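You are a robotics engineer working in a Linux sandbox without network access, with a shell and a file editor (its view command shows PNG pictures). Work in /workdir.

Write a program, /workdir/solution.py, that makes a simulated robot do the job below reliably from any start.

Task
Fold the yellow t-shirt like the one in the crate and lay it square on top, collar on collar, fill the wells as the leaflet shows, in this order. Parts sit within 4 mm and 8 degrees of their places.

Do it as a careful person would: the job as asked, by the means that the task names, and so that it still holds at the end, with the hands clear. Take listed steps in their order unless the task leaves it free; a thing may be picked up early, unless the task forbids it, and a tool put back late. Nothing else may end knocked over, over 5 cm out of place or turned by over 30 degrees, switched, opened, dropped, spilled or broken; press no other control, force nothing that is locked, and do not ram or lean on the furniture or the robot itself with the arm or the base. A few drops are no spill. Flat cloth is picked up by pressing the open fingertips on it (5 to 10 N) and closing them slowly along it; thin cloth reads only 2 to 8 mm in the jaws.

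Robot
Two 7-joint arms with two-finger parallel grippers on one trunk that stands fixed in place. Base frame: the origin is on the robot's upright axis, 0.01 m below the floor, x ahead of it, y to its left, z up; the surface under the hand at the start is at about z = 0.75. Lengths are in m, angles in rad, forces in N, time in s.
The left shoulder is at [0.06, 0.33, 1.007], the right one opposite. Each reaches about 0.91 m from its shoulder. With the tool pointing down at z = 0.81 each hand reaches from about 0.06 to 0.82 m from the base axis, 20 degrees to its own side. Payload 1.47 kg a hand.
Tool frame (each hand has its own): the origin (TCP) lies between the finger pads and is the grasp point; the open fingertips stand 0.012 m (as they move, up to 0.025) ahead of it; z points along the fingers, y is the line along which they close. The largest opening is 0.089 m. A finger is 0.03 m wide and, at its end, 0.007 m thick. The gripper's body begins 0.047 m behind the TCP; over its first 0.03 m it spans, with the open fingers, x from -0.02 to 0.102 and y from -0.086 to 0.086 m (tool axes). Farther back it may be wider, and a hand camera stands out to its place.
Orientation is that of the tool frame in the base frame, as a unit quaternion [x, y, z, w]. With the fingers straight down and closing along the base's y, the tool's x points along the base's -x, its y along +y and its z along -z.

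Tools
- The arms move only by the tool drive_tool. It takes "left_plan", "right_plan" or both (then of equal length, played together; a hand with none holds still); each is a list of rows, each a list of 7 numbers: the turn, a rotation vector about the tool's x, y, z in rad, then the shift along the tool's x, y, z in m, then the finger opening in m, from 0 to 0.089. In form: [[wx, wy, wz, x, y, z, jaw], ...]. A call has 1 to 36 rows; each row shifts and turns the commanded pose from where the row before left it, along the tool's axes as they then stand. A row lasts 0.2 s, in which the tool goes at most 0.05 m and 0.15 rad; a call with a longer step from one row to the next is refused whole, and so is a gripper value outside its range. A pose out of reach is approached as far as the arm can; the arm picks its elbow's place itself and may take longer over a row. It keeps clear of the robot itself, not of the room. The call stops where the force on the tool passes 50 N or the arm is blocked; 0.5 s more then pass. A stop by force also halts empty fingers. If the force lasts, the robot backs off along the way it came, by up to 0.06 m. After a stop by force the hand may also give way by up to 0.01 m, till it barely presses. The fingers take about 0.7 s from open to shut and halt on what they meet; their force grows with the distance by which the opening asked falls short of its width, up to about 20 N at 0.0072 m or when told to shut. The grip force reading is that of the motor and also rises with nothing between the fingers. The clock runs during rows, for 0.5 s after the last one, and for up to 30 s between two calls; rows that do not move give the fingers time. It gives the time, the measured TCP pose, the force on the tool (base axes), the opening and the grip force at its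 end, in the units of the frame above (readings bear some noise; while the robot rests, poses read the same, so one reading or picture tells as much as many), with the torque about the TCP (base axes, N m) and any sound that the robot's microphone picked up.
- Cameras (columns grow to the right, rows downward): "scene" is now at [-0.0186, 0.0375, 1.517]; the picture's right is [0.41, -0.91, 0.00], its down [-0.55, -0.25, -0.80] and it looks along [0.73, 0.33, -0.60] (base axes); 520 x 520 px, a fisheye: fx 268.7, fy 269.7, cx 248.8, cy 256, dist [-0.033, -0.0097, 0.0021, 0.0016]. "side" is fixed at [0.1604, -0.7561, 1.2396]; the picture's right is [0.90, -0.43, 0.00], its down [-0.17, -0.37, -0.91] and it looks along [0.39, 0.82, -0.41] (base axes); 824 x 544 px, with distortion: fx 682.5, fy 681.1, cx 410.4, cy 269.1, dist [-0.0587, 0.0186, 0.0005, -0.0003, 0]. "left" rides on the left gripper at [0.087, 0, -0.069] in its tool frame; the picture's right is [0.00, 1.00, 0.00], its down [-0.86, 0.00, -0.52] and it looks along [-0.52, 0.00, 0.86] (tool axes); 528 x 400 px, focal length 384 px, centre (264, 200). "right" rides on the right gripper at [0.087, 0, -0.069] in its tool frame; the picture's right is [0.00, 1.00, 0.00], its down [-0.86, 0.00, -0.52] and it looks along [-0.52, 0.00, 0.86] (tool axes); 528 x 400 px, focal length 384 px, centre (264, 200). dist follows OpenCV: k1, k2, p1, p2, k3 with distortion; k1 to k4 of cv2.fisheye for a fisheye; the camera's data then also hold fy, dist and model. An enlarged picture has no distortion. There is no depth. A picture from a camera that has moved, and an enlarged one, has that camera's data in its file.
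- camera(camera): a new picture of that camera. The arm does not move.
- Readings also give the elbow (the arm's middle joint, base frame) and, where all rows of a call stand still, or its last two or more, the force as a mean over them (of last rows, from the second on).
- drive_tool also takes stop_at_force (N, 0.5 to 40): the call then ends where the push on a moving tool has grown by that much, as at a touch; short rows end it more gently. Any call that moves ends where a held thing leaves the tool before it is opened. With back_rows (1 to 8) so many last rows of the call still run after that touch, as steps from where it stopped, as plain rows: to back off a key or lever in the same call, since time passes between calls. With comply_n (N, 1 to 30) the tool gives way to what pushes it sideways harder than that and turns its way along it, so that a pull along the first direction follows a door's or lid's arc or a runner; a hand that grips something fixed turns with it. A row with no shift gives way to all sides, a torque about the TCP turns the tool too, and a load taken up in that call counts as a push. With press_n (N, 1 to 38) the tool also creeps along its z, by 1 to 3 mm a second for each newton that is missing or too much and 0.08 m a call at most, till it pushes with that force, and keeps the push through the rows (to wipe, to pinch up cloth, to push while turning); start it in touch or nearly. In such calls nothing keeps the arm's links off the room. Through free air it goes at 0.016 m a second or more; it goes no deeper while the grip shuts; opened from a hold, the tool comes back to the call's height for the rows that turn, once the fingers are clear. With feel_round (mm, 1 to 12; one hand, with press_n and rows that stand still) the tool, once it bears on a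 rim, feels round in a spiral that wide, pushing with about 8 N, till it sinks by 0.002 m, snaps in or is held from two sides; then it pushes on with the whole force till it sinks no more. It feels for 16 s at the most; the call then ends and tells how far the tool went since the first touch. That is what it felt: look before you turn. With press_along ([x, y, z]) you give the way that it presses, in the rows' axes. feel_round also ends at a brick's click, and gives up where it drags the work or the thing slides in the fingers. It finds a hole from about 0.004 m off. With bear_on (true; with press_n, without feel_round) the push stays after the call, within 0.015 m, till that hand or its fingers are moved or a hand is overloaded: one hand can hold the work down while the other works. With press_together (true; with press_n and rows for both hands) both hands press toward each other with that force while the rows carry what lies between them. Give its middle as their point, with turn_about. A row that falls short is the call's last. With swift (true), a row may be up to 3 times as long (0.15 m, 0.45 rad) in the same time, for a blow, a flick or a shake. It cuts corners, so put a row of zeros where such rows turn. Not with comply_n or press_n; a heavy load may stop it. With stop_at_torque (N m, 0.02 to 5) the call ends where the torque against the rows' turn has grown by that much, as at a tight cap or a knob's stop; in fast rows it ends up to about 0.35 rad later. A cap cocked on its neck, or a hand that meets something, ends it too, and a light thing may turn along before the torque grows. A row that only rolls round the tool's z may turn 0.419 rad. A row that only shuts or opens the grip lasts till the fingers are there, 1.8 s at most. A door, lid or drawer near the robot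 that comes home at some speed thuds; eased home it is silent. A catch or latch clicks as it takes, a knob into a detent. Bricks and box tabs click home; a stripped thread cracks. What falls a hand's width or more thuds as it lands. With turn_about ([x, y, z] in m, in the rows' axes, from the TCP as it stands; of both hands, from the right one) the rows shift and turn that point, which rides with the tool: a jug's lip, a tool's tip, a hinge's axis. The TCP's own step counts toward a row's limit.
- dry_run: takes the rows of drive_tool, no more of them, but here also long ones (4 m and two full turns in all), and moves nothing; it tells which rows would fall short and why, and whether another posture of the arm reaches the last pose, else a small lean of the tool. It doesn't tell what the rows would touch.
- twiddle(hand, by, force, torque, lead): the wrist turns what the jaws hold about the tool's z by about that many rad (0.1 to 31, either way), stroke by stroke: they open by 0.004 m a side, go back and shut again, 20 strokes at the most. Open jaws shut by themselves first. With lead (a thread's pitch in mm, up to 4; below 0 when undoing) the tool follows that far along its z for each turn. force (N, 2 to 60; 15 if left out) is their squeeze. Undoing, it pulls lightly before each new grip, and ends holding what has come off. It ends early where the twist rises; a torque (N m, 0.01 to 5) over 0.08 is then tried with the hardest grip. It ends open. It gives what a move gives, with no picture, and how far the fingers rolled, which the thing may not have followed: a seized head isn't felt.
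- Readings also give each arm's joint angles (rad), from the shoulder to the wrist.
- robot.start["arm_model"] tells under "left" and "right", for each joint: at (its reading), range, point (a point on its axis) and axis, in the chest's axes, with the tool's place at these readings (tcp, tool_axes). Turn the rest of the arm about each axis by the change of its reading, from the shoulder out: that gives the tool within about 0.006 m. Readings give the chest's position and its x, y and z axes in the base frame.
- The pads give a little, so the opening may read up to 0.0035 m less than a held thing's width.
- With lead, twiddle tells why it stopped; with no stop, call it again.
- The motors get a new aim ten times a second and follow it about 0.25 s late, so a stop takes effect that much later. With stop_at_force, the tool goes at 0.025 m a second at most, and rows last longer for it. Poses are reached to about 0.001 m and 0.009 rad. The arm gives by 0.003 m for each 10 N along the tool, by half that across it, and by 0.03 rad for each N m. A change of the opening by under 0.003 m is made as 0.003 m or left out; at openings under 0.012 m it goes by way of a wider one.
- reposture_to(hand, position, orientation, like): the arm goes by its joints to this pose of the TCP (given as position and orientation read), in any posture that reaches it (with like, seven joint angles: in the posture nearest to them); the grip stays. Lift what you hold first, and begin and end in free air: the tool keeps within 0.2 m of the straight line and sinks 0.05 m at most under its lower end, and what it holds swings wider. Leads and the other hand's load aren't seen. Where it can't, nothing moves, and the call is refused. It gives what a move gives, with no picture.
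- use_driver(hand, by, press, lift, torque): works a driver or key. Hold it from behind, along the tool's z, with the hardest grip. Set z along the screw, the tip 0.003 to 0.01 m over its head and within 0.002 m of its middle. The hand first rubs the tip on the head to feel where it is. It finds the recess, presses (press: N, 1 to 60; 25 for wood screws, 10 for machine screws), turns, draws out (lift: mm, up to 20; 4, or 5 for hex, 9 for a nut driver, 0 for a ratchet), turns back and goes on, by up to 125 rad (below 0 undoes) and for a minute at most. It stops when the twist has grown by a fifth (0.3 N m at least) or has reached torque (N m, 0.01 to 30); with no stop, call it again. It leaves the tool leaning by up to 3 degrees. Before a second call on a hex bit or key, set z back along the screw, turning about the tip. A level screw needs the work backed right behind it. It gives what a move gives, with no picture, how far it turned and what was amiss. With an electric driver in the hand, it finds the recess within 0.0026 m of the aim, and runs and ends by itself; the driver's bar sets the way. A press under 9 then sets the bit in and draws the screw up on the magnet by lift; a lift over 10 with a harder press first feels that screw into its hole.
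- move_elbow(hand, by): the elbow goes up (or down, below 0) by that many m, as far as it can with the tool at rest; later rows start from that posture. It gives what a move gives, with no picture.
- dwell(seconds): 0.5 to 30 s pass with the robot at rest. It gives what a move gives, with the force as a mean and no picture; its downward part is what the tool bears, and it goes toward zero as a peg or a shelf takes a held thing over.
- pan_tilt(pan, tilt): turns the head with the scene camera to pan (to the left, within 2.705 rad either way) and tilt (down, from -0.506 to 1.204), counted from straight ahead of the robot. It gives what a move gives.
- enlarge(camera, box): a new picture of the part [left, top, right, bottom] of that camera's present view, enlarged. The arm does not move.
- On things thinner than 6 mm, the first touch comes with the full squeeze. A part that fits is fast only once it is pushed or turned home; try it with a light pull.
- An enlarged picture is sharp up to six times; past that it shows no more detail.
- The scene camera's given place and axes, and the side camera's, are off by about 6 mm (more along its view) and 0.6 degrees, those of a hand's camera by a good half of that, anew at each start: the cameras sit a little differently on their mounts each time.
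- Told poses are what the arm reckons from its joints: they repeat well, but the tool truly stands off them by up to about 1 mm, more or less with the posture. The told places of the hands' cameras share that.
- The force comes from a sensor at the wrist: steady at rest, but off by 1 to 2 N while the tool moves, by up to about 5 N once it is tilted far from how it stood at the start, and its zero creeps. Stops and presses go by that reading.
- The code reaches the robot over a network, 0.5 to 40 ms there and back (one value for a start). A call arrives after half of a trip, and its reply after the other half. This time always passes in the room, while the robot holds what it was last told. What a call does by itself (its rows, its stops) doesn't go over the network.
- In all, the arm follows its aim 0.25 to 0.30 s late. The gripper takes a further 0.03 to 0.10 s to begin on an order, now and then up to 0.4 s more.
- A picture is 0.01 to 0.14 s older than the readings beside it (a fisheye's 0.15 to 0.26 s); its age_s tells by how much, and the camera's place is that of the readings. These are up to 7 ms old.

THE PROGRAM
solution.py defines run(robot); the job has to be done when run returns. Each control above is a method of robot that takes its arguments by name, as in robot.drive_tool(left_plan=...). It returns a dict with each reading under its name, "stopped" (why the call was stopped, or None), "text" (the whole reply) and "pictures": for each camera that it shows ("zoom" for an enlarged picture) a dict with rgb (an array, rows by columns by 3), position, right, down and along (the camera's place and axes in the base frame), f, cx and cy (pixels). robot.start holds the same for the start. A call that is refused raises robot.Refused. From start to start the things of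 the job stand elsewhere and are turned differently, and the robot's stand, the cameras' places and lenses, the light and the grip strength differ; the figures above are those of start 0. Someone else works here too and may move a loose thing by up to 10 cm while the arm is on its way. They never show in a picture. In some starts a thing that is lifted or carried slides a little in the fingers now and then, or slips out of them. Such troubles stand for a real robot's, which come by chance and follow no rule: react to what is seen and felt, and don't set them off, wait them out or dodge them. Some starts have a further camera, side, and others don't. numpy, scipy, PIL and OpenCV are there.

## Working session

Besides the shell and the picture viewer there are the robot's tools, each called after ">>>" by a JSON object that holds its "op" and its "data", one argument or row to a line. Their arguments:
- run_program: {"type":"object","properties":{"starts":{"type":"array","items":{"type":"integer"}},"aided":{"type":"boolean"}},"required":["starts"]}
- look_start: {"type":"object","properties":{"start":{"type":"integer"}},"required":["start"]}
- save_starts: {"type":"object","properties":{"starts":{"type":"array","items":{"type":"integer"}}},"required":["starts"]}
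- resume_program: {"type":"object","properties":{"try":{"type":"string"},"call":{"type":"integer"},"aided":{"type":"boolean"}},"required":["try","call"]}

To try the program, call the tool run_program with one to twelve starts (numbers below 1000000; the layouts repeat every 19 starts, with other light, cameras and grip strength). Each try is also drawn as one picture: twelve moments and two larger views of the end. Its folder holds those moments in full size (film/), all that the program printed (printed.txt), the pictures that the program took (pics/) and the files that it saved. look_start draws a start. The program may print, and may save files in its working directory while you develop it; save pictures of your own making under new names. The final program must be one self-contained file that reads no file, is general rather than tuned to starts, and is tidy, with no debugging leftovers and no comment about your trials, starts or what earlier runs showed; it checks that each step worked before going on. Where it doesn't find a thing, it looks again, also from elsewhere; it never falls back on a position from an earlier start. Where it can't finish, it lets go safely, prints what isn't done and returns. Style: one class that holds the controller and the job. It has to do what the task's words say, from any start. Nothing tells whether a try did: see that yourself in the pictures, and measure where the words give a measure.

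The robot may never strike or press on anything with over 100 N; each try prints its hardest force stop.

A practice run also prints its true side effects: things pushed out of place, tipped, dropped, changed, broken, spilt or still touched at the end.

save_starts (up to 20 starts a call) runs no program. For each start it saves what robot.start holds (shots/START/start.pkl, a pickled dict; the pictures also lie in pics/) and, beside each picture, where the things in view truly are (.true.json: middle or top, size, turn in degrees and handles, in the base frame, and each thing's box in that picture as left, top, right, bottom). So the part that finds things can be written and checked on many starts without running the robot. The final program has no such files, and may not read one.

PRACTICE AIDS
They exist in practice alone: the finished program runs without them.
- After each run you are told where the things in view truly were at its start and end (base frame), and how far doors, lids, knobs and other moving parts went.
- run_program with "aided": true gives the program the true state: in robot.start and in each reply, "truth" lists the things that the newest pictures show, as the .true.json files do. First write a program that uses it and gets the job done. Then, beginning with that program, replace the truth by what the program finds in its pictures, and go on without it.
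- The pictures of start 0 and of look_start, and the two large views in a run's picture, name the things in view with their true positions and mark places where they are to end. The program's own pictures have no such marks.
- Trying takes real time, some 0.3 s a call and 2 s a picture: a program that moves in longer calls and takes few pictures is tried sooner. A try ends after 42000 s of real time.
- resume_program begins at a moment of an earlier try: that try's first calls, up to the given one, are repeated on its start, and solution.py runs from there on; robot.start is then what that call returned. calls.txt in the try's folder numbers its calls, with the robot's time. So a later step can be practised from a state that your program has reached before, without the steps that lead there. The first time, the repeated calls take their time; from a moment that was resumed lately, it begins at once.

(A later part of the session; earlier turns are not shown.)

```bash
cd /workdir && cat dev/hooks.py dev/d3.py dev/d4.py dev/d2.py dev/tail.py dev/cm.py dev/ed.py dev/pick.py mk.sh; ls runs | tail -30; ls runs/025_start344
```

```text
import os, pickle, time
START = int(os.getcwd().split('start')[-1].split('_')[0]) if 'start' in os.getcwd() else -1
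class Dev(Packer):
    V = {}; count = 0; t0 = time.time()
    def snap(self, name):
        r = self.robot.camera(camera='scene'); self.count += 1
        cv2.imwrite('c%02d_%s.png' % (self.count, name), r['pictures']['scene']['rgb'][..., ::-1])
        self.tell(name, r)
        if name == 'mid': self.dump(name)
    def tell(self, name, r):
        for t in r.get('truth') or []:
            if t['name'] == 'yellow t-shirt':
                self.keys = self.local(t['own_corners'] + [t['neck']])
                self.note('TRUE', name, '%.0fmin' % ((time.time() - self.t0) / 60), np.round(1000 * self.keys).astype(int).tolist(), t['lies_open'], 'top', t['top_z'] - self.origin[2])
    def dump(self, name):
        pickle.dump({k: v for k, v in self.__dict__.items() if k not in ('robot', 'bench', 'last')}, open('o%02d_%s.pkl' % (self.count, name), 'wb'))
    def restore(self, f):
        self.__dict__.update(pickle.load(open('/workdir/runs/' + f, 'rb')))
        self.model = self.model or pickle.load(open('/workdir/shots/0/start.pkl', 'rb'))['arm_model']
    def observe(self, *a, **k):
        P = super().observe(*a, **k); self.count += 1
        self.tell('obs', self.robot.camera(camera='left')); self.dump('obs')
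        return P

def run(robot):
    b = Dev(robot); k = START % 12
    b.V = dict(end=[0.03, 0.055][k % 2], strokes=[(0.06, -0.06), (-0.075, 0.075)][k // 2 % 2], order=k % 3, stroke=k // 3 % 2, rounds=4); b.note(b.V)
    robot.pan_tilt(pan=0.4, tilt=0.85)
    b.survey(); b.take_stock()
    b.persist(b.clear_bench, -0.1)
    y = b.work_line()
    frame = b.unfold()
    b.fold_sides(frame)
    y2, goal = b.plan_transfer()
    b.fold_in_half(b.bench[b.cloth], y2)
    P = b.observe((0.16, y2), 0.45); b.note('BOX', *b.box(P))
    b.persist(b.slide_crate, goal); b.note(goal, b.crate)
    b.lay_on_pile(P)
    p = outward(b.crate, PILE[:2]); b.shots = [b.look('right', p + [0, s * 0.05], 0.42, 0, 0.25 + 0.25 * s) for s in (-1, 1)]; b.count += 1; b.tell('end', robot.camera(camera='right')); b.dump('end')

def run(robot):
    b = Dev(robot); k = START % 12
    b.restore('023_start240/o06_obs.pkl'); b.V = dict(order=2, stroke=1)
    frame = b.fit_shirt()[0]
    b.fold_sides(frame)
    y2, goal = b.plan_transfer()
    b.fold_in_half(b.bench[b.cloth], y2)
    P = b.observe((0.16, y2), 0.45); b.note('BOX', *b.box(P))
    b.persist(b.slide_crate, goal); b.note(goal, b.crate)
    b.lay_on_pile(P)
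    p = outward(b.crate, PILE[:2]); b.shots = [b.look('right', p + [0, s * 0.05], 0.42, 0, 0.25 + 0.25 * s) for s in (-1, 1)]; b.count += 1; b.tell('end', robot.camera(camera='right')); b.dump('end')

def run(robot):
    b = Packer(robot); b.survey(); b.take_stock(); b.note(b.origin, b.axes.as_rotvec(), b.crate, b.parts)
    b.persist(b.clear_bench, -0.09)
    home = b.crate.copy()
    b.persist(b.slide_crate, 1, home[1] + 0.13); b.note(b.crate)
    b.persist(b.slide_crate, 1, home[1]); b.note(b.crate)
    for n in PARTS: b.persist(b.fill, n)
    b.withdraw()
_run = run
def run(robot):
    import sys, traceback
    out = sys.stdout
    sys.stdout = open('log.txt', 'w')
    try:
        _run(robot)
    except Exception:
        traceback.print_exc(file=sys.stdout); print(repr(sys.exc_info()[1]), file=out)
    finally:
        sys.stdout.close(); sys.stdout = out
import sys,glob;sys.path.insert(0,'/workdir/dev')
from off import *
def load(f):
    b=Packer(Fake);b.__dict__.update(pickle.load(open(f,'rb')));return b
def ortho(b,low=(-0.06,-0.3),high=(0.6,0.72),cell=0.002,z=0.004,keys=True,S=None):
    XY=grid(low,high,cell);tot=0;cnt=0
    for s in S or b.shots:
        w=b.sample(s,cv2.distanceTransform(np.pad(b.unhidden(s)[1:-1,1:-1],1).astype(np.uint8),cv2.DIST_L2,3),at(XY,z))**6
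        tot=tot+w[...,None]*b.sample(s,s['rgb'],at(XY,z));cnt=cnt+w
    im=np.ascontiguousarray((tot/np.maximum(cnt,1e-9)[...,None]).astype(np.uint8))
    if keys and hasattr(b,'keys'):
        for k,c in zip(b.keys,[(255,0,0),(255,0,255),(0,0,255),(0,255,255),(255,255,255)]):
            i=((k[:2]-low)/cell).astype(int);cv2.circle(im,(int(i[1]),int(i[0])),3,c,-1)
    return np.ascontiguousarray(im[::-1,::-1])
if __name__=='__main__':
    run,starts,pat,cols=sys.argv[1],sys.argv[2].split(','),sys.argv[3],int(sys.argv[4]);cell=float(sys.argv[5]) if len(sys.argv)>5 else 0.003
    box=[float(x) for x in sys.argv[6].split(',')] if len(sys.argv)>6 else (-0.06,-0.2,0.58,0.72)
    if starts==['all']: starts=[d.split('start')[-1] for d in sorted(glob.glob(f'/workdir/runs/{run}_start*'))]
    ims=[];lab=[]
    for s in starts:
      for p in pat.split(','):
        p,*ix=p.split(':')
        F=sorted(glob.glob(f'/workdir/runs/{run}_start{s}/[oc][0-9][0-9]_{p}.*'),key=lambda f:f.split('/')[-1][1:3])
        if ix: F=[F[int(i)] if -len(F)<=int(i)<len(F) else None for i in ix]
        for f in F:
            W,H=int((box[3]-box[1])/cell),int((box[2]-box[0])/cell)
            im=np.zeros((H,W,3),np.uint8) if f is None else ortho(load(f),box[:2],box[2:],cell,z=0.04 if 'end' in f else 0.004) if f.endswith('pkl') else cv2.imread(f)[120:440,30:490,::-1]
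            ims.append(cv2.resize(im,(W,H)));lab.append(s+' '+(f.split('/')[-1][:-4] if f else ''))
    show(ims,cols,1,lab)
def sub(f,*pairs):
    s=open('/workdir/'+f).read()
    for a,b in pairs:
        assert a in s,(f,a)
        s=s.replace(a,b)
    open('/workdir/'+f,'w').write(s)
def put(f,a,b,new):
    s=open('/workdir/'+f).read();i=s.index(a);j=s.index(b,i+1) if b else len(s)
    open('/workdir/'+f,'w').write(s[:i]+new+s[j:])
import sys
lo=int(sys.argv[1]);L=[int(x) for x in sys.argv[2].split(',')]
print([next(s for s in range(lo,lo+229) if s%12==k%12 and s%19==l) for k,l in enumerate(L)])
cd /workdir; cat src/[0-9]*.py > dev/sol.py; cat dev/sol.py "$@" > solution.py; python3 -c "import solution"
022_start219
022_start220
022_start222
022_start227
022_start233
023_start240
023_start241
023_start242
023_start243
023_start244
023_start245
023_start246
023_start247
023_start249
023_start250
023_start275
023_start296
024_start240
025_start341
025_start342
025_start344
025_start345
025_start347
025_start391
025_start406
025_start468
025_start469
025_start470
025_start471
025_start472
c04_brush.png
c05_brush.png
calls.txt
film
film.png
log.txt
o01_obs.pkl
o02_obs.pkl
o03_obs.pkl
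o06_obs.pkl
pics
printed.txt
solution.py
```

```bash
cd /workdir && tail -8 runs/025_start468/calls.txt | cut -c1-600; tail -30 runs/025_start468/log.txt; echo; cat runs/025_start470/log.txt | cut -c1-250
```

```text
124 179.8 s drive_tool
125 180.6 s drive_tool
126 180.7 s camera
127 180.8 s camera
128 182.9 s reposture_to
129 185.5 s reposture_to
130 186.6 s drive_tool
131 187.7 s drive_tool
[151] TRUE obs 2min [[101, 405, 6], [139, 442, 2], [161, 377, 1], [198, 553, 7], [209, 439, 2]] 0.2 top 0.0811
[151] FIT [0.2367 0.4411 0.1683] 0.1064 0.1919
[158] touch left [-0.0023 -0.0006  0.0097] 0.7
[159] pinch {'left': ([0.194, 0.543], [-0.3, 0.0], 0.0025)}
[166] lead [([-0.001, 0.002, 0.002], 0.0025, [-0.0, 0.3, 0.5, 1.0, -0.2, 1.1, -2.5])]
[168] lead [([0.001, -0.001, 0.001], 0.0025, [-0.6, 1.0, 0.1, 1.0, -0.1, 1.1, -2.7])]
[181] TRUE obs 5min [[345, 316, 19], [260, 140, 3], [215, 161, 15], [222, 671, 12], [255, 401, 23]] 0.47 top 0.0411
[188] SHORT left [0.2281 0.6759 0.042 ] [0.2257 0.6747 0.0338] [-0.548, 1.107, -0.007, 0.895, 0.066, 1.066, -0.524]
Traceback (most recent call last):
  File "solution.py", line 1194, in run
    _run(robot)
    ~~~~^^^^^^^
  File "solution.py", line 1180, in run
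    frame = b.unfold()
  File "solution.py", line 1032, in unfold
    flap = self.spread(grips)
  File "solution.py", line 962, in spread
    yaws, y, square = self.pinch(grips), self.work_line(), dict(left=0.0, right=0.0)
                      ~~~~~~~~~~^^^^^^^
  File "solution.py", line 922, in pinch
    ways = self.touch({h: self.tips_at(grips[h][0], z, tool(*poses[h]), jaw) for h in grips}, force)
  File "solution.py", line 910, in touch
    self.travel({h: (p + UP * 0.018, R, jaw) for h, (p, R, jaw) in ways.items()}, clear)
    ~~~~~~~~~~~^^^^^^^^^^^^^^^^^^^^^^^^^^^^^^^^^^^^^^^^^^^^^^^^^^^^^^^^^^^^^^^^^^^^^^^^^
  File "solution.py", line 319, in travel
    self.move({h: [goal] for h, goal in goals.items()}, rest=1, slack=slack)
    ~~~~~~~~~^^^^^^^^^^^^^^^^^^^^^^^^^^^^^^^^^^^^^^^^^^^^^^^^^^^^^^^^^^^^^^^
  File "solution.py", line 266, in move
    raise RuntimeError('the %s arm falls short' % h)
RuntimeError: the left arm falls short

[0] {'end': 0.03, 'strokes': (-0.075, 0.075), 'order': 2, 'stroke': 0, 'rounds': 4}
[108] top honey jar 0.774
[110] top honey jar 0.7816
[116] grip honey jar right 0.7854 0.0 [0.0009 0.0002 0.    ] 0.0437 16.9
Trying again: stopped in row 6 (right hand): the held thing left the tool; the commanded pose is now the measured one
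[164] TRUE obs 2min [[136, 345, 5], [142, 398, 1], [199, 359, 0], [120, 522, 7], [199, 437, 1]] 0.2 top 0.0804
[164] FIT [ 0.2576  0.3713 -0.1265] 0.0834 0.1773
[170] touch left [0.0006 0.0007 0.0093] 2.1
[172] pinch {'left': ([0.121, 0.512], [0.36, 0.0], 0.0019)}
[179] lead [([0.0, 0.001, -0.0], 0.0019, [0.1, 0.3, 0.4, 1.0, -0.2, 1.2, -2.5])]
[181] lead [([-0.0, -0.003, -0.002], 0.0019, [-0.5, 1.0, 0.1, 1.1, -0.1, 1.1, -2.8])]
[194] TRUE obs 6min [[297, 291, 6], [352, 151, 1], [191, 156, 11], [223, 666, 15], [242, 394, 13]] 0.47 top 0.0404
[203] touch left [0.0007 0.0009 0.0049] 1.4
[205] touch right [0.0008 0.001  0.0032] 0.9
[206] pinch {'left': ([0.229, 0.668], [0.08, 0.0], 0.0024), 'right': ([0.165, 0.163], [-0.41, 0.25], 0.0029)}
[210] lead [([0.001, -0.002, -0.005], 0.0024, [-0.3, 0.3, 0.0, 1.0, -0.0, 1.5, -0.3]), ([0.0, 0.003, -0.003], 0.0024, [0.6, 0.5, 0.1, 0.9, -0.1, 1.2, 0.7])]
[212] lead [([0.0, -0.001, 0.0], 0.0024, [-0.4, 0.4, 0.0, 1.0, 0.0, 1.4, -0.4]), ([-0.0, 0.001, -0.001], 0.0029, [0.5, 0.4, 0.1, 1.0, -0.1, 1.2, 0.6])]
[212] span 0.5132
[212] print 4.0215
[216] lead [([-0.0, 0.001, -0.0], 0.0024, [-0.3, 0.6, 0.0, 1.0, -0.0, 0.7, -0.3]), ([0.001, -0.001, 0.001], 0.0024, [0.4, 0.7, 0.1, 1.0, -0.1, 0.5, 0.5])]
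[220] lead [([-0.0, 0.001, 0.002], 0.0024, [-0.5, 0.2, -0.0, 2.5, 0.0, 0.1, -0.6]), ([0.001, -0.001, -0.001], 0.0024, [0.6, 0.4, 0.1, 2.2, -0.1, 0.2, 0.9])]
[235] TRUE obs 10min [[362, 430, 11], [316, 97, 1], [54, 46, 15], [20, 570, 13], [121, 311, 5]] 0.72 top 0.0274
[235] FIT [ 0.346  0.257 -0.127] 0.0057 0.0284
[243] touch right [0.0006 0.0011 0.002 ] 1.7
[250] touch left [0.0005 0.0006 0.0047] 2.0
[251] TRUE brush 11min [[350, 430, 12], [314, 96, 1], [40, 58, 19], [11, 555, 15], [79, 287, 23]] 0.74 top 0.0354
[256] touch left [ 0.0003 -0.0007  0.0047] 1.5
[258] TRUE brush 12min [[304, 460, 12], [316, 119, 1], [40, 58, 19], [-1, 533, -80], [23, 297, 22]] 0.69 top 0.0424
[272] touch left [ 0.0008 -0.0001  0.0021] 1.4
[284] TRUE obs 13min [[396, 488, 12], [436, 140, 1], [147, 67, 16], [9, 515, 12], [90, 289, 8]] 0.79 top 0.0394
[284] FIT [0.4291 0.3158 0.1299] 0.0097 0.0593
[293] touch left [0.0008 0.0005 0.0032] 1.1
[294] touch right [0.0002 0.0006 0.0056] 1.9
[296] pinch {'left': ([0.019, 0.515], [0.38, 0.0], 0.0029), 'right': ([0.12, 0.062], [-0.06, 0.0], 0.0036)}
[299] lead [([-0.004, 0.001, -0.001], 0.0029, [-0.2, 0.3, -0.1, 1.0, 0.1, 1.5, -0.4]), ([-0.001, 0.005, -0.003], 0.0036, [0.6, 0.5, 0.0, 0.9, -0.0, 1.2, 0.7])]
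[302] lead [([-0.0, -0.006, 0.001], 0.0029, [-0.3, 0.4, -0.1, 1.0, 0.1, 1.4, -0.4]), ([-0.002, 0.006, -0.0], 0.0036, [0.6, 0.4, 0.0, 1.0, -0.0, 1.2, 0.6])]
[302] span 0.5023
[302] print 0.0
[306] lead [([0.0, 0.002, -0.001], 0.0029, [-0.2, 0.6, -0.1, 0.9, 0.1, 0.8, -0.3]), ([0.001, -0.001, -0.0], 0.0036, [0.5, 0.7, 0.0, 0.9, 0.0, 0.5, 0.5])]
[310] lead [([0.001, 0.0, -0.0], 0.0029, [-0.3, 0.3, -0.2, 2.4, 0.1, 0.3, -0.6]), ([0.002, 0.001, -0.001], 0.0036, [0.7, 0.5, 0.1, 2.1, -0.1, 0.4, 0.9])]
[324] TRUE obs 16min [[292, 458, 1], [277, 114, 4], [51, 60, 20], [14, 567, 14], [45, 318, 5]] 0.63 top 0.0394
[324] FIT [ 0.2927  0.2853 -0.0355] 0.006 0.0228
[330] touch left [ 0.0011 -0.0004  0.0025] 1.4
[342] TRUE obs 16min [[458, 465, 1], [443, 114, 1], [136, 67, 13], [98, 556, 13], [210, 319, 6]] 0.74 top 0.0324
[342] FIT [ 0.4602  0.2868 -0.0257] 0.0063 0.0927
[350] touch left [0.0002 0.001  0.0042] 1.9
[352] touch right [0.0013 0.0009 0.0054] 1.9
[354] pinch {'left': ([0.116, 0.556], [-0.0, 0.0], 0.0024), 'right': ([0.122, 0.068], [0.27, 0.0], 0.0036)}
[357] lead [([-0.002, 0.002, -0.003], 0.0024, [-0.3, 0.3, -0.0, 1.0, 0.0, 1.5, -0.3]), ([0.002, -0.001, -0.004], 0.0031, [0.6, 0.5, -0.0, 0.9, 0.0, 1.2, 0.7])]
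[360] lead [([0.0, -0.001, -0.001], 0.0024, [-0.4, 0.3, -0.0, 1.0, 0.0, 1.4, -0.4]), ([-0.0, 0.001, -0.0], 0.0031, [0.6, 0.4, -0.0, 1.0, 0.0, 1.2, 0.6])]
[360] span 0.5136
[360] print 0.8624
[363] lead [([-0.0, 0.001, -0.0], 0.0024, [-0.3, 0.6, -0.0, 1.0, 0.0, 0.7, -0.3]), ([-0.001, -0.002, -0.001], 0.0031, [0.5, 0.7, -0.0, 1.0, 0.0, 0.5, 0.5])]
[367] lead [([-0.001, 0.0, 0.002], 0.0024, [-0.4, 0.3, -0.1, 2.4, 0.1, 0.3, -0.6]), ([0.001, -0.0, 0.0], 0.0031, [0.7, 0.4, 0.0, 2.1, -0.0, 0.4, 0.8])]
[382] TRUE obs 20min [[293, 478, 2], [283, 129, 8], [46, 61, 15], [9, 569, 18], [42, 317, 5]] 0.65 top 0.0454
[382] FIT [ 0.2958  0.3019 -0.015 ] 0.0075 0.0221
[388] touch left [ 0.0011 -0.0002  0.0024] 0.9
[400] TRUE obs 20min [[460, 479, 3], [445, 124, 5], [120, 93, 15], [149, 556, 19], [211, 314, 5]] 0.67 top 0.0454
[400] FIT [ 0.4623  0.303  -0.0088] 0.0076 0.131
[410] touch left [-0.0006  0.      0.0036] 1.5
[412] touch right [-0.0006 -0.0002  0.0027] 1.6
[413] pinch {'left': ([0.157, 0.558], [-0.16, 0.0], 0.0031), 'right': ([0.116, 0.096], [-0.02, 0.0], 0.0036)}
[416] lead [([-0.0, -0.001, -0.002], 0.0031, [-0.3, 0.4, -0.0, 1.0, 0.0, 1.5, -0.4]), ([0.002, 0.001, -0.003], 0.0036, [0.6, 0.5, 0.0, 0.9, -0.0, 1.2, 0.7])]
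[419] lead [([0.001, -0.01, 0.001], 0.0031, [-0.3, 0.4, -0.0, 1.0, 0.0, 1.4, -0.4]), ([-0.001, 0.012, 0.001], 0.0036, [0.6, 0.4, 0.0, 1.0, -0.0, 1.2, 0.6])]
[419] span 0.493
[419] print 1.6329
[422] lead [([-0.001, 0.001, -0.001], 0.0031, [-0.2, 0.6, -0.0, 1.0, 0.0, 0.7, -0.3]), ([0.001, -0.003, -0.001], 0.0036, [0.5, 0.7, -0.0, 0.9, -0.0, 0.5, 0.5])]
[426] lead [([-0.001, -0.0, 0.001], 0.0029, [-0.4, 0.2, -0.1, 2.4, 0.1, 0.3, -0.6]), ([-0.0, 0.001, 0.001], 0.0036, [0.7, 0.5, 0.1, 2.1, -0.1, 0.4, 0.8])]
[444] TRUE obs 23min [[307, 486, 1], [311, 140, 7], [47, 55, 16], [20, 560, 17], [59, 313, 5]] 0.69 top 0.0414
Traceback (most recent call last):
  File "solution.py", line 1194, in run
    _run(robot)
    ~~~~^^^^^^^
  File "solution.py", line 1180, in run
    frame = b.unfold()
  File "solution.py", line 1035, in unfold
    raise RuntimeError('the shirt does not come to lie flat')
RuntimeError: the shirt does not come to lie flat
```

```bash
cd /workdir && cat runs/025_start345/log.txt | cut -c1-250; cat runs/025_start344/log.txt | cut -c1-250
```

```text
[0] {'end': 0.055, 'strokes': (0.06, -0.06), 'order': 0, 'stroke': 1, 'rounds': 4}
[111] top soap carton 0.7759
[117] top soap carton 0.7655
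[123] grip soap carton right 1.9571 0.0 [ 0.0003  0.0009 -0.0143] 0.0279 15.9
[146] top honey jar 0.7175
[150] top honey jar 0.7687
[156] grip honey jar right 0.5236 0.0 [0.001  0.0006 0.    ] 0.044 16.5
[179] TRUE obs 3min [[203, 445, 7], [233, 489, 3], [266, 428, 3], [271, 608, 9], [302, 498, 3]] 0.2 top 0.0816
[179] FIT [ 0.3359  0.4736 -0.0036] 0.1025 0.25
[186] touch left [-0.001  -0.0003  0.0087] 1.6
[187] pinch {'left': ([0.267, 0.599], [-0.12, 0.1], 0.0025)}
[194] lead [([0.002, 0.001, 0.0], 0.0025, [0.1, 0.4, 0.5, 0.9, -0.3, 1.0, -2.4])]
[196] lead [([0.003, 0.001, -0.0], 0.0025, [-0.5, 1.1, 0.2, 0.9, -0.2, 1.1, -2.7])]
[208] TRUE obs 6min [[267, 298, 20], [329, 158, 3], [135, 182, 14], [222, 672, 13], [252, 411, 20]] 0.52 top 0.0426
[216] touch left [-0.0008 -0.0006  0.0056] 1.9
[218] touch right [-0.0002 -0.0009  0.0039] 2.1
[219] pinch {'left': ([0.229, 0.676], [0.13, 0.05], 0.0031), 'right': ([0.114, 0.192], [-0.31, 0.1], 0.0028)}
[222] lead [([0.0, -0.002, -0.002], 0.0031, [-0.3, 0.4, 0.0, 1.0, -0.0, 1.4, -0.2]), ([0.001, 0.001, -0.002], 0.0028, [0.5, 0.5, 0.1, 0.9, -0.0, 1.1, 0.6])]
[225] lead [([0.001, -0.009, 0.001], 0.0031, [-0.3, 0.4, 0.0, 1.0, -0.0, 1.3, -0.3]), ([-0.001, 0.009, 0.0], 0.0028, [0.5, 0.4, 0.1, 1.0, -0.0, 1.2, 0.5])]
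[225] span 0.4963
[225] print 3.6862
[228] lead [([-0.001, -0.0, -0.001], 0.0031, [-0.2, 0.7, 0.0, 1.0, -0.0, 0.6, -0.2]), ([0.0, -0.001, -0.0], 0.0028, [0.4, 0.8, 0.0, 1.0, -0.1, 0.2, 0.4])]
[232] lead [([0.001, -0.002, -0.0], 0.0031, [-0.4, 0.3, 0.0, 2.4, -0.0, 0.2, -0.4]), ([-0.001, 0.001, 0.0], 0.0028, [0.6, 0.5, 0.0, 2.1, -0.1, 0.3, 0.7])]
[245] TRUE obs 10min [[390, 456, 5], [354, 122, 5], [76, 58, 15], [50, 571, 8], [148, 326, 8]] 0.73 top 0.0256
[245] FIT [ 0.3805  0.2835 -0.0765] 0.0082 0.0524
[257] touch right [0.0009 0.0011 0.0024] 0.6
[263] touch left [0.0004 0.0001 0.0059] 1.3
[266] TRUE brush 11min [[366, 466, 11], [351, 129, 4], [85, 86, 15], [16, 561, 8], [61, 330, 13]] 0.77 top 0.0416
[271] touch left [0.0002 0.0002 0.0056] 1.9
[272] TRUE brush 12min [[365, 466, 12], [351, 129, 4], [57, 103, 23], [16, 561, 8], [28, 310, 14]] 0.8 top 0.0346
[287] touch left [-0.0005 -0.      0.0032] 1.0
[299] TRUE obs 12min [[439, 476, 12], [440, 137, 4], [151, 95, 22], [80, 547, 7], [114, 297, 10]] 0.81 top 0.0426
[299] FIT [0.4504 0.3019 0.018 ] 0.0075 0.0522
[308] touch left [0.     0.0008 0.0053] 1.6
[310] touch right [ 0.0003 -0.0003  0.0046] 1.6
[312] pinch {'left': ([0.09, 0.552], [0.22, 0.0], 0.0059), 'right': ([0.12, 0.076], [-0.21, 0.0], 0.0037)}
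[315] lead [([-0.002, -0.002, -0.002], 0.0037, [-0.1, 0.4, -0.2, 1.0, 0.1, 1.4, -0.3]), ([0.0, -0.002, -0.002], 0.0037, [0.5, 0.5, 0.0, 1.0, -0.0, 1.1, 0.6])]
[318] lead [([0.0, -0.013, 0.0], 0.0037, [-0.1, 0.4, -0.2, 1.0, 0.1, 1.4, -0.3]), ([-0.0, 0.013, -0.001], 0.0037, [0.5, 0.4, 0.0, 1.0, -0.0, 1.2, 0.5])]
[318] span 0.4882
[318] print 0.0
[321] lead [([-0.001, 0.001, -0.001], 0.0037, [-0.1, 0.7, -0.2, 1.0, 0.2, 0.6, -0.3]), ([0.0, -0.002, 0.0], 0.0037, [0.4, 0.8, 0.0, 0.9, -0.0, 0.2, 0.4])]
[324] lead [([0.001, 0.002, -0.002], 0.0037, [-0.2, 0.3, -0.2, 2.4, 0.2, 0.3, -0.5]), ([0.001, 0.001, -0.002], 0.0037, [0.6, 0.5, 0.1, 2.0, -0.1, 0.4, 0.7])]
[340] TRUE obs 15min [[275, 469, 10], [264, 118, 4], [-27, 108, -138], [-49, 484, -112], [-28, 318, -192]] 0.58 top 0.0136
[340] FIT [ 0.2742  0.2963 -0.0105] 0.0051 0.08
[346] touch left [0.0001 0.0007 0.0031] 1.7
[361] TRUE obs 16min [[449, 473, 8], [442, 121, 3], [62, 60, 12], [84, 485, 27], [-1, 317, 10]] 0.89 top 0.0346
[361] FIT [ 0.4551  0.2977 -0.0028] 0.0107 0.0413
[369] touch left [0.0002 0.0007 0.0056] 1.8
[371] touch right [0.0008 0.0004 0.0028] 1.8
[373] pinch {'left': ([0.095, 0.498], [-0.16, 0.0], 0.0043), 'right': ([0.071, 0.062], [-0.34, 0.0], 0.0028)}
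[376] lead [([-0.001, 0.0, -0.003], 0.004, [-0.2, 0.4, -0.1, 1.0, 0.0, 1.4, -0.3]), ([-0.001, 0.002, -0.002], 0.0028, [0.5, 0.5, 0.1, 0.9, -0.0, 1.1, 0.6])]
[379] lead [([-0.0, -0.012, -0.001], 0.0043, [-0.2, 0.4, -0.1, 1.0, 0.0, 1.3, -0.3]), ([-0.001, 0.013, -0.002], 0.0028, [0.5, 0.4, 0.1, 1.0, -0.0, 1.2, 0.5])]
[379] span 0.4898
[379] print 0.0
[382] lead [([-0.0, 0.002, 0.0], 0.0043, [-0.2, 0.7, -0.1, 1.0, 0.0, 0.6, -0.2]), ([0.001, -0.002, 0.0], 0.0028, [0.4, 0.8, 0.0, 1.0, -0.0, 0.2, 0.5])]
[386] lead [([0.001, -0.0, 0.0], 0.0043, [-0.3, 0.3, -0.1, 2.4, 0.1, 0.3, -0.5]), ([0.0, 0.001, -0.001], 0.0028, [0.6, 0.5, 0.1, 2.0, -0.1, 0.4, 0.7])]
[401] TRUE obs 19min [[311, 499, 12], [285, 150, 6], [-39, 149, -117], [-27, 562, -58], [-34, 363, -160]] 0.64 top 0.0266
[401] FIT [ 0.3051  0.3248 -0.0609] 0.0063 0.0643
[407] touch left [ 0.0012 -0.0004  0.0033] 1.2
[421] TRUE obs 20min [[452, 496, 10], [433, 149, 3], [49, 105, 15], [91, 549, 18], [-8, 338, 21]] 0.89 top 0.0276
[421] FIT [ 0.4456  0.3232 -0.0421] 0.0079 0.0249
[424] touch left [-0.0004  0.0003  0.0028] 1.2
[426] pinch {'left': ([0.418, 0.492], [-0.04, 0.7], 0.0028)}
[428] lead [([-0.001, -0.0, -0.001], 0.0028, [0.0, 1.1, 0.0, 1.1, 0.1, 0.2, -0.2])]
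[439] TRUE obs 21min [[432, 350, 21], [446, 171, 4], [53, 103, 15], [117, 549, 18], [-7, 341, 19]] 0.81 top 0.0316
[444] touch left [ 0.0019 -0.0006  0.0047] 2.2
[445] pinch {'left': ([0.103, 0.554], [-0.04, 0.0], 0.0037)}
[448] lead [([0.0, 0.001, -0.003], 0.0037, [0.2, 0.4, -0.1, 2.0, 0.1, 0.7, 0.1])]
[460] TRUE obs 22min [[415, 339, 18], [446, 171, 3], [59, 92, 14], [105, 271, 40], [-13, 297, 8]] 0.67 top 0.0436
[464] touch left [ 0.0008 -0.0006  0.003 ] 1.3
[466] pinch {'left': ([0.399, 0.178], [-0.04, 0.65], 0.0031)}
[467] lead [([-0.0, -0.0, -0.002], 0.0031, [0.1, 1.1, 0.0, 1.1, -0.2, 0.3, 0.2])]
[477] TRUE obs 22min [[418, 322, 20], [441, 293, 21], [110, 82, 14], [106, 269, 38], [-13, 297, 8]] 0.58 top 0.0426
[481] touch left [ 0.0001 -0.001   0.0039] 1.5
[483] pinch {'left': ([0.084, 0.11], [-0.04, 0.0], 0.0025)}
[485] lead [([0.0, -0.001, -0.001], 0.0025, [0.1, 0.4, -0.0, 2.0, 0.0, 0.7, -0.0])]
[500] TRUE obs 24min [[415, 320, 19], [427, 303, 15], [105, 379, 41], [104, 310, 25], [-13, 328, -3]] 0.46 top 0.0436
[500] transfer [0.8377 0.3157 0.14  ]
Traceback (most recent call last):
  File "solution.py", line 1194, in run
    _run(robot)
    ~~~~^^^^^^^
  File "solution.py", line 1183, in run
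    b.fold_in_half(b.bench[b.cloth], y2)
    ~~~~~~~~~~~~~~^^^^^^^^^^^^^^^^^^^^^^
  File "solution.py", line 1066, in fold_in_half
    self.pinch({h: (outward(frame, [x, SIDE[h] * span / 2]), frame[2] + yaws[h]) for h in HANDS}, 0.06)
    ~~~~~~~~~~^^^^^^^^^^^^^^^^^^^^^^^^^^^^^^^^^^^^^^^^^^^^^^^^^^^^^^^^^^^^^^^^^^^^^^^^^^^^^^^^^^^^^^^^^
  File "solution.py", line 921, in pinch
    poses = {h: self.level_way(h, [xy], z, yaw, jaw, lean) for h, (xy, yaw) in grips.items()}
                ~~~~~~~~~~~~~~^^^^^^^^^^^^^^^^^^^^^^^^^^^^
  File "solution.py", line 906, in level_way
    raise RuntimeError('the shirt is out of reach')
RuntimeError: the shirt is out of reach
[0] {'end': 0.03, 'strokes': (0.06, -0.06), 'order': 2, 'stroke': 0, 'rounds': 4}
[105] top honey jar 0.7988
[109] top honey jar 0.7696
[114] grip honey jar right 0.5236 0.0 [-0.0003  0.0004  0.    ] 0.0432 16.1
[138] TRUE obs 2min [[91, 415, 6], [116, 463, 2], [157, 407, 2], [140, 586, 8], [185, 479, 2]] 0.2 top 0.0807
[138] FIT [ 0.2013  0.3856 -0.5613] 0.0822 0.2223
[143] touch left [ 0.0012 -0.0005  0.0108] 2.2
[146] pinch {'left': ([0.137, 0.573], [-0.01, 0.0], 0.002)}
[152] lead [([0.001, -0.001, -0.001], 0.002, [0.0, 0.3, 0.5, 1.0, -0.2, 1.1, -2.5])]
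[155] lead [([0.002, 0.003, 0.002], 0.002, [-0.6, 1.0, 0.1, 1.0, -0.1, 1.1, -2.7])]
[166] TRUE obs 6min [[300, 283, 12], [357, 148, 3], [161, 156, 6], [222, 662, 17], [276, 399, 10]] 0.45 top 0.0397
[174] touch left [ 0.0006 -0.0007  0.0046] 2.2
[176] touch right [0.0008 0.0017 0.0026] 1.2
[178] pinch {'left': ([0.225, 0.664], [0.17, 0.05], 0.0029), 'right': ([0.148, 0.162], [-0.22, 0.3], 0.0029)}
[182] lead [([0.0, 0.001, -0.002], 0.0029, [-0.4, 0.4, 0.0, 1.0, -0.0, 1.5, -0.3]), ([0.001, 0.002, -0.003], 0.0029, [0.6, 0.5, 0.1, 1.0, -0.1, 1.0, 0.6])]
[184] lead [([0.0, -0.0, -0.0], 0.0029, [-0.4, 0.4, 0.0, 1.0, -0.0, 1.4, -0.4]), ([-0.0, 0.001, -0.0], 0.0029, [0.5, 0.5, 0.1, 1.0, -0.0, 1.1, 0.6])]
[184] span 0.5132
[184] print 4.0743
[188] lead [([-0.0, -0.0, 0.0], 0.0029, [-0.3, 0.6, 0.0, 1.0, -0.0, 0.7, -0.3]), ([0.001, -0.001, 0.001], 0.0029, [0.4, 0.8, 0.0, 1.0, -0.1, 0.1, 0.5])]
[191] lead [([-0.0, 0.001, 0.0], 0.0029, [-0.5, 0.3, -0.0, 2.5, 0.0, 0.1, -0.5]), ([0.002, 0.001, -0.002], 0.0029, [0.7, 0.5, 0.0, 2.1, -0.1, 0.2, 0.7])]
[208] TRUE obs 9min [[375, 449, 13], [352, 117, 5], [44, 35, 13], [25, 558, 18], [116, 302, 7]] 0.75 top 0.0247
[208] FIT [ 0.3707  0.2754 -0.0355] 0.0073 0.0299
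[216] touch right [0.0002 0.0007 0.0031] 2.4
[222] touch left [ 0.0008 -0.0002  0.005 ] 2.0
[224] TRUE brush 10min [[351, 459, 13], [349, 126, 5], [45, 44, 16], [-12, 550, -22], [59, 321, 21]] 0.77 top 0.0277
[231] touch left [0.0013 0.     0.0049] 1.7
[232] TRUE brush 11min [[347, 458, 13], [349, 126, 5], [-11, 36, -18], [-12, 547, -28], [1, 290, -110]] 0.75 top 0.0157
[246] touch left [0.0013 0.     0.0023] 1.1
[258] TRUE obs 12min [[431, 468, 13], [444, 132, 5], [76, 28, 10], [55, 541, 12], [-12, 276, -21]] 0.95 top 0.0167
[258] FIT [0.448  0.2906 0.0421] 0.0074 0.0233
[262] SHORT left [0.4042 0.4556 0.0451] [0.4007 0.4552 0.0352] [-0.209, 1.176, 0.038, 0.972, 0.084, 0.468, -0.204]
Traceback (most recent call last):
  File "solution.py", line 1194, in run
    _run(robot)
    ~~~~^^^^^^^
  File "solution.py", line 1181, in run
    b.fold_sides(frame)
    ~~~~~~~~~~~~^^^^^^^
  File "solution.py", line 1057, in fold_sides
    self.fold_over(*outward(frame, [[x, side * (edge - 0.008)], [x, side * (0.226 - width)]]))
    ~~~~~~~~~~~~~~^^^^^^^^^^^^^^^^^^^^^^^^^^^^^^^^^^^^^^^^^^^^^^^^^^^^^^^^^^^^^^^^^^^^^^^^^^^^
  File "solution.py", line 1039, in fold_over
    yaw = self.pinch(dict(left=(start, wrap(heading(end - start) + np.pi / 2, np.pi))))['left']
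          ~~~~~~~~~~^^^^^^^^^^^^^^^^^^^^^^^^^^^^^^^^^^^^^^^^^^^^^^^^^^^^^^^^^^^^^^^^^^^
  File "solution.py", line 922, in pinch
    ways = self.touch({h: self.tips_at(grips[h][0], z, tool(*poses[h]), jaw) for h in grips}, force)
  File "solution.py", line 910, in touch
    self.travel({h: (p + UP * 0.018, R, jaw) for h, (p, R, jaw) in ways.items()}, clear)
    ~~~~~~~~~~~^^^^^^^^^^^^^^^^^^^^^^^^^^^^^^^^^^^^^^^^^^^^^^^^^^^^^^^^^^^^^^^^^^^^^^^^^
  File "solution.py", line 319, in travel
    self.move({h: [goal] for h, goal in goals.items()}, rest=1, slack=slack)
    ~~~~~~~~~^^^^^^^^^^^^^^^^^^^^^^^^^^^^^^^^^^^^^^^^^^^^^^^^^^^^^^^^^^^^^^^
  File "solution.py", line 266, in move
    raise RuntimeError('the %s arm falls short' % h)
RuntimeError: the left arm falls short
```

```bash
cd /workdir && python dev/cm.py 025 344,345,470,471 obs:2,brush:0:1,obs:3 4 0.0025 -0.06,-0.1,0.56,0.7
```

```text
(no output)
```

View /workdir/tmp/a.png

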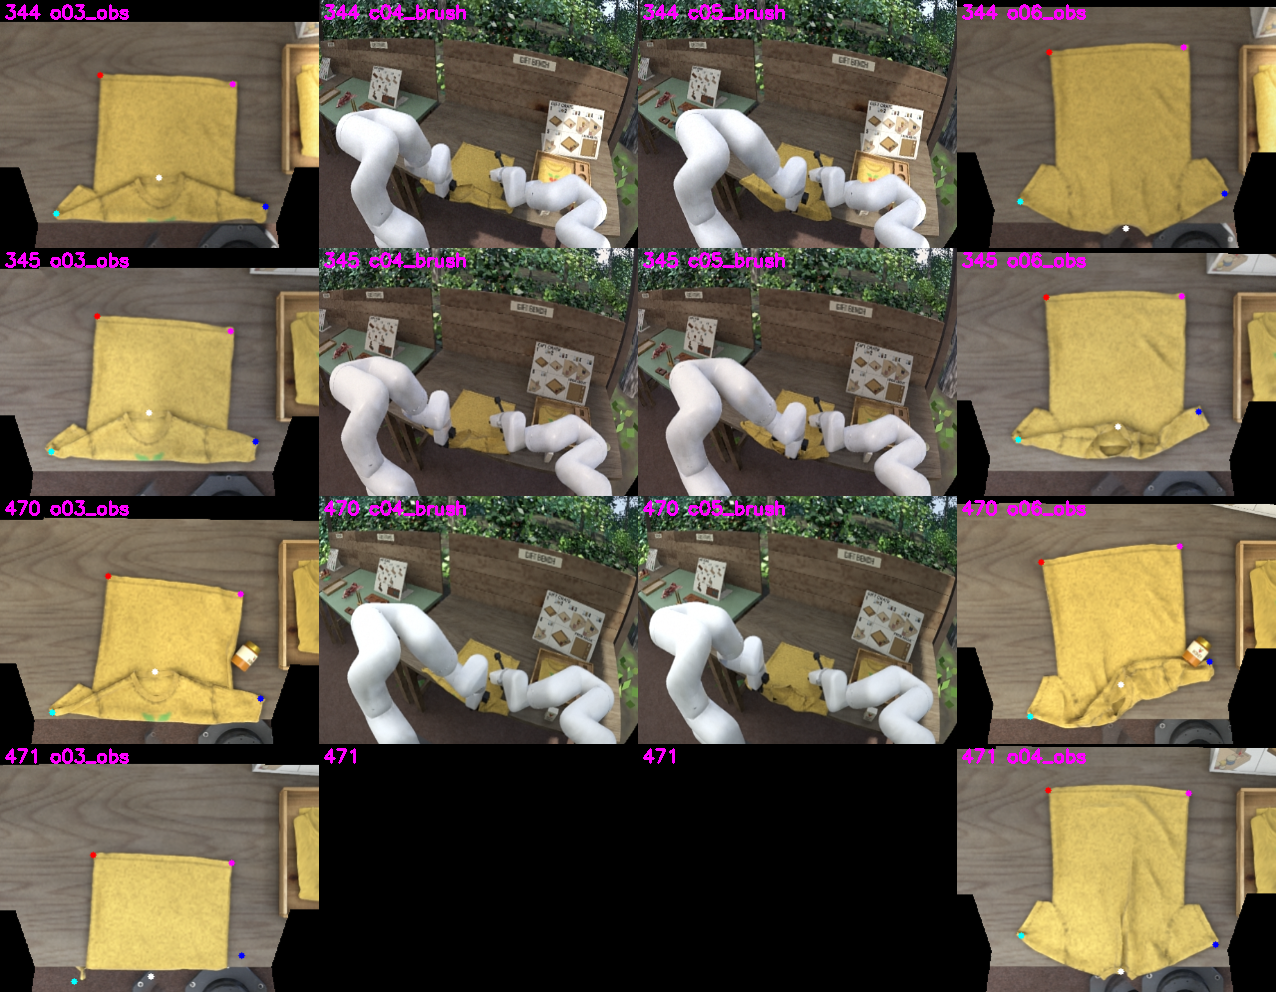

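```bash
cd /workdir && python dev/cm.py 025 345 obs:4:5:6:7:8:9:10:11 4 0.0022 -0.06,-0.03,0.54,0.65
```

```text
(no output)
```

View /workdir/tmp/a.png

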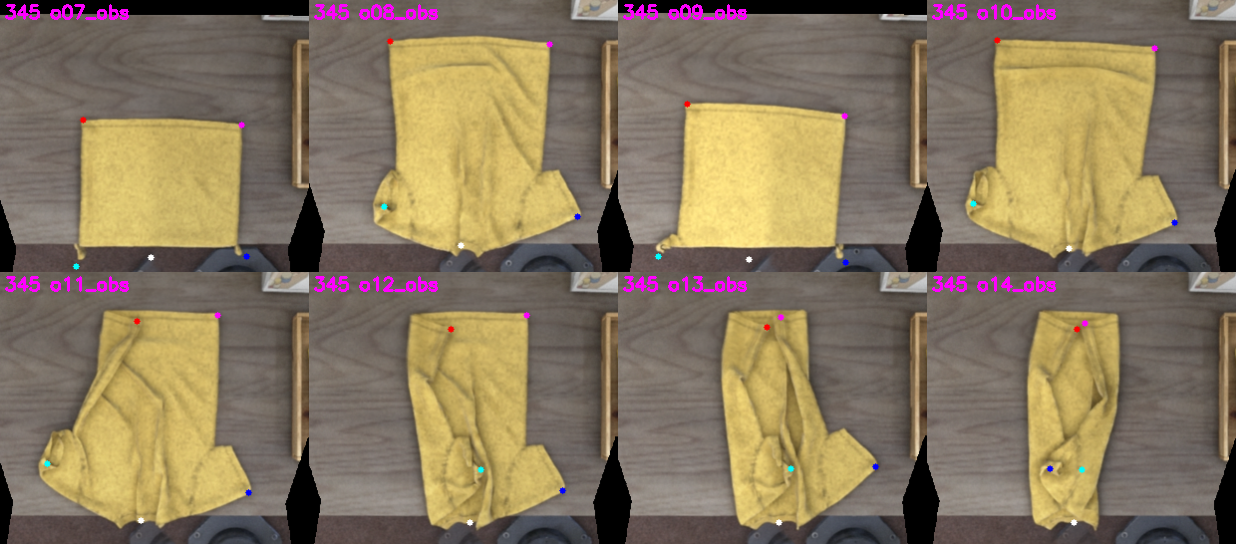

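```bash
cd /workdir && ls runs/024_start240; cat runs/024_start240/log.txt | cut -c1-200 | head -40; python dev/cm.py 024 240 obs:0:1:2:3:4,mid:0 3 0.0015 -0.06,0.0,0.52,0.62
```

```text
c11_mid.png
calls.txt
film
film.png
log.txt
o07_obs.pkl
o08_obs.pkl
o09_obs.pkl
o10_obs.pkl
o11_mid.pkl
o12_obs.pkl
pics
printed.txt
solution.py
[205] touch left [-0.      0.0004  0.0011] 1.4
[207] pinch {'left': ([0.413, 0.426], [-0.09, 0.25], 0.0032)}
[209] lead [([-0.0, 0.001, -0.003], 0.0032, [0.2, 1.1, -0.0, 1.0, -0.0, 0.8, 0.1])]
[219] TRUE obs 9min [[450, 291, 33], [452, 107, 9], [73, 32, 10], [156, 547, 10], [2, 308, 1]] 0.85 top 0.0331
[225] touch left [-0.0001  0.0002  0.0028] 1.0
[227] pinch {'left': ([0.172, 0.538], [-0.09, 0.0], 0.0028)}
[230] lead [([-0.001, 0.001, -0.002], 0.0028, [0.2, 0.5, 0.1, 2.0, -0.1, 0.7, 0.3])]
[241] TRUE obs 10min [[440, 268, 19], [452, 107, 9], [70, 33, 9], [124, 267, 13], [7, 314, 1]] 0.75 top 0.0341
[245] touch left [-0.0006 -0.0004  0.0023] 1.2
[247] pinch {'left': ([0.383, 0.112], [-0.09, 0.45], 0.0028)}
[248] lead [([-0.001, -0.0, -0.001], 0.0028, [0.3, 1.0, -0.0, 1.2, -0.2, 0.5, 0.4])]
[259] TRUE obs 11min [[446, 251, 20], [397, 156, 19], [102, 46, 9], [125, 266, 13], [8, 313, 1]] 0.66 top 0.0321
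[265] touch left [0.     0.0002 0.0025] 1.1
[267] pinch {'left': ([0.127, 0.055], [-0.09, 0.0], 0.0032)}
[269] lead [([0.0, -0.001, -0.001], 0.0032, [0.3, 0.5, 0.0, 2.0, -0.0, 0.7, 0.2])]
[282] TRUE obs 12min [[446, 251, 20], [397, 153, 25], [131, 315, 20], [135, 282, 11], [10, 305, 1]] 0.56 top 0.0361
[282] transfer [0.781  0.3595 0.2   ]
[293] touch left [0.0006 0.0009 0.0048] 1.7
[295] touch right [0.0001 0.0012 0.004 ] 0.7
[296] pinch {'left': ([0.037, 0.397], [1.43, 0.0], 0.004), 'right': ([0.012, 0.223], [-1.71, 0.0], 0.0032)}
[301] lead [([-0.001, -0.0, -0.002], 0.004, [0.1, 0.4, -0.1, 1.8, 0.0, 1.0, 1.6]), ([-0.001, -0.002, -0.002], 0.0028, [0.7, 0.9, -0.0, 1.0, 0.0, 1.0, 2.3])]
[301] TRUE mid 14min [[301, 334, 20], [259, 229, 25], [201, 369, 10], [188, 341, 20], [199, 350, 117]] 0.3 top 0.1311
[303] lead [([0.0, 0.0, -0.0], 0.004, [0.0, 0.8, -0.1, 1.4, 0.1, 0.9, 1.5]), ([0.0, -0.0, -0.0], 0.0028, [0.7, 1.1, -0.0, 1.0, 0.0, 0.6, 2.2])]
[320] TRUE obs 15min [[309, 333, 11], [269, 236, 17], [212, 376, 8], [209, 345, 9], [327, 353, 18]] 0.29 top 0.0431
[320] BOX [ 0.2217  0.3506 -0.08  ] [0.2276 0.2391]
[339] slid False [[-0.3, -2.9, -0.4], [-0.9, -1.8, 1.6]]
Trying again: the crate is no longer in sight
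Traceback (most recent call last):
  File "solution.py", line 1112, in persist
    return step(*arguments)
  File "solution.py", line 803, in slide_crate
    self.locate_crate()
    ~~~~~~~~~~~~~~~~~^^
  File "solution.py", line 464, in locate_crate
    raise RuntimeError('the crate is no longer in sight')
RuntimeError: the crate is no longer in sight

During handling of the above exception, another exception occurred:

Traceback (most recent call last):
```

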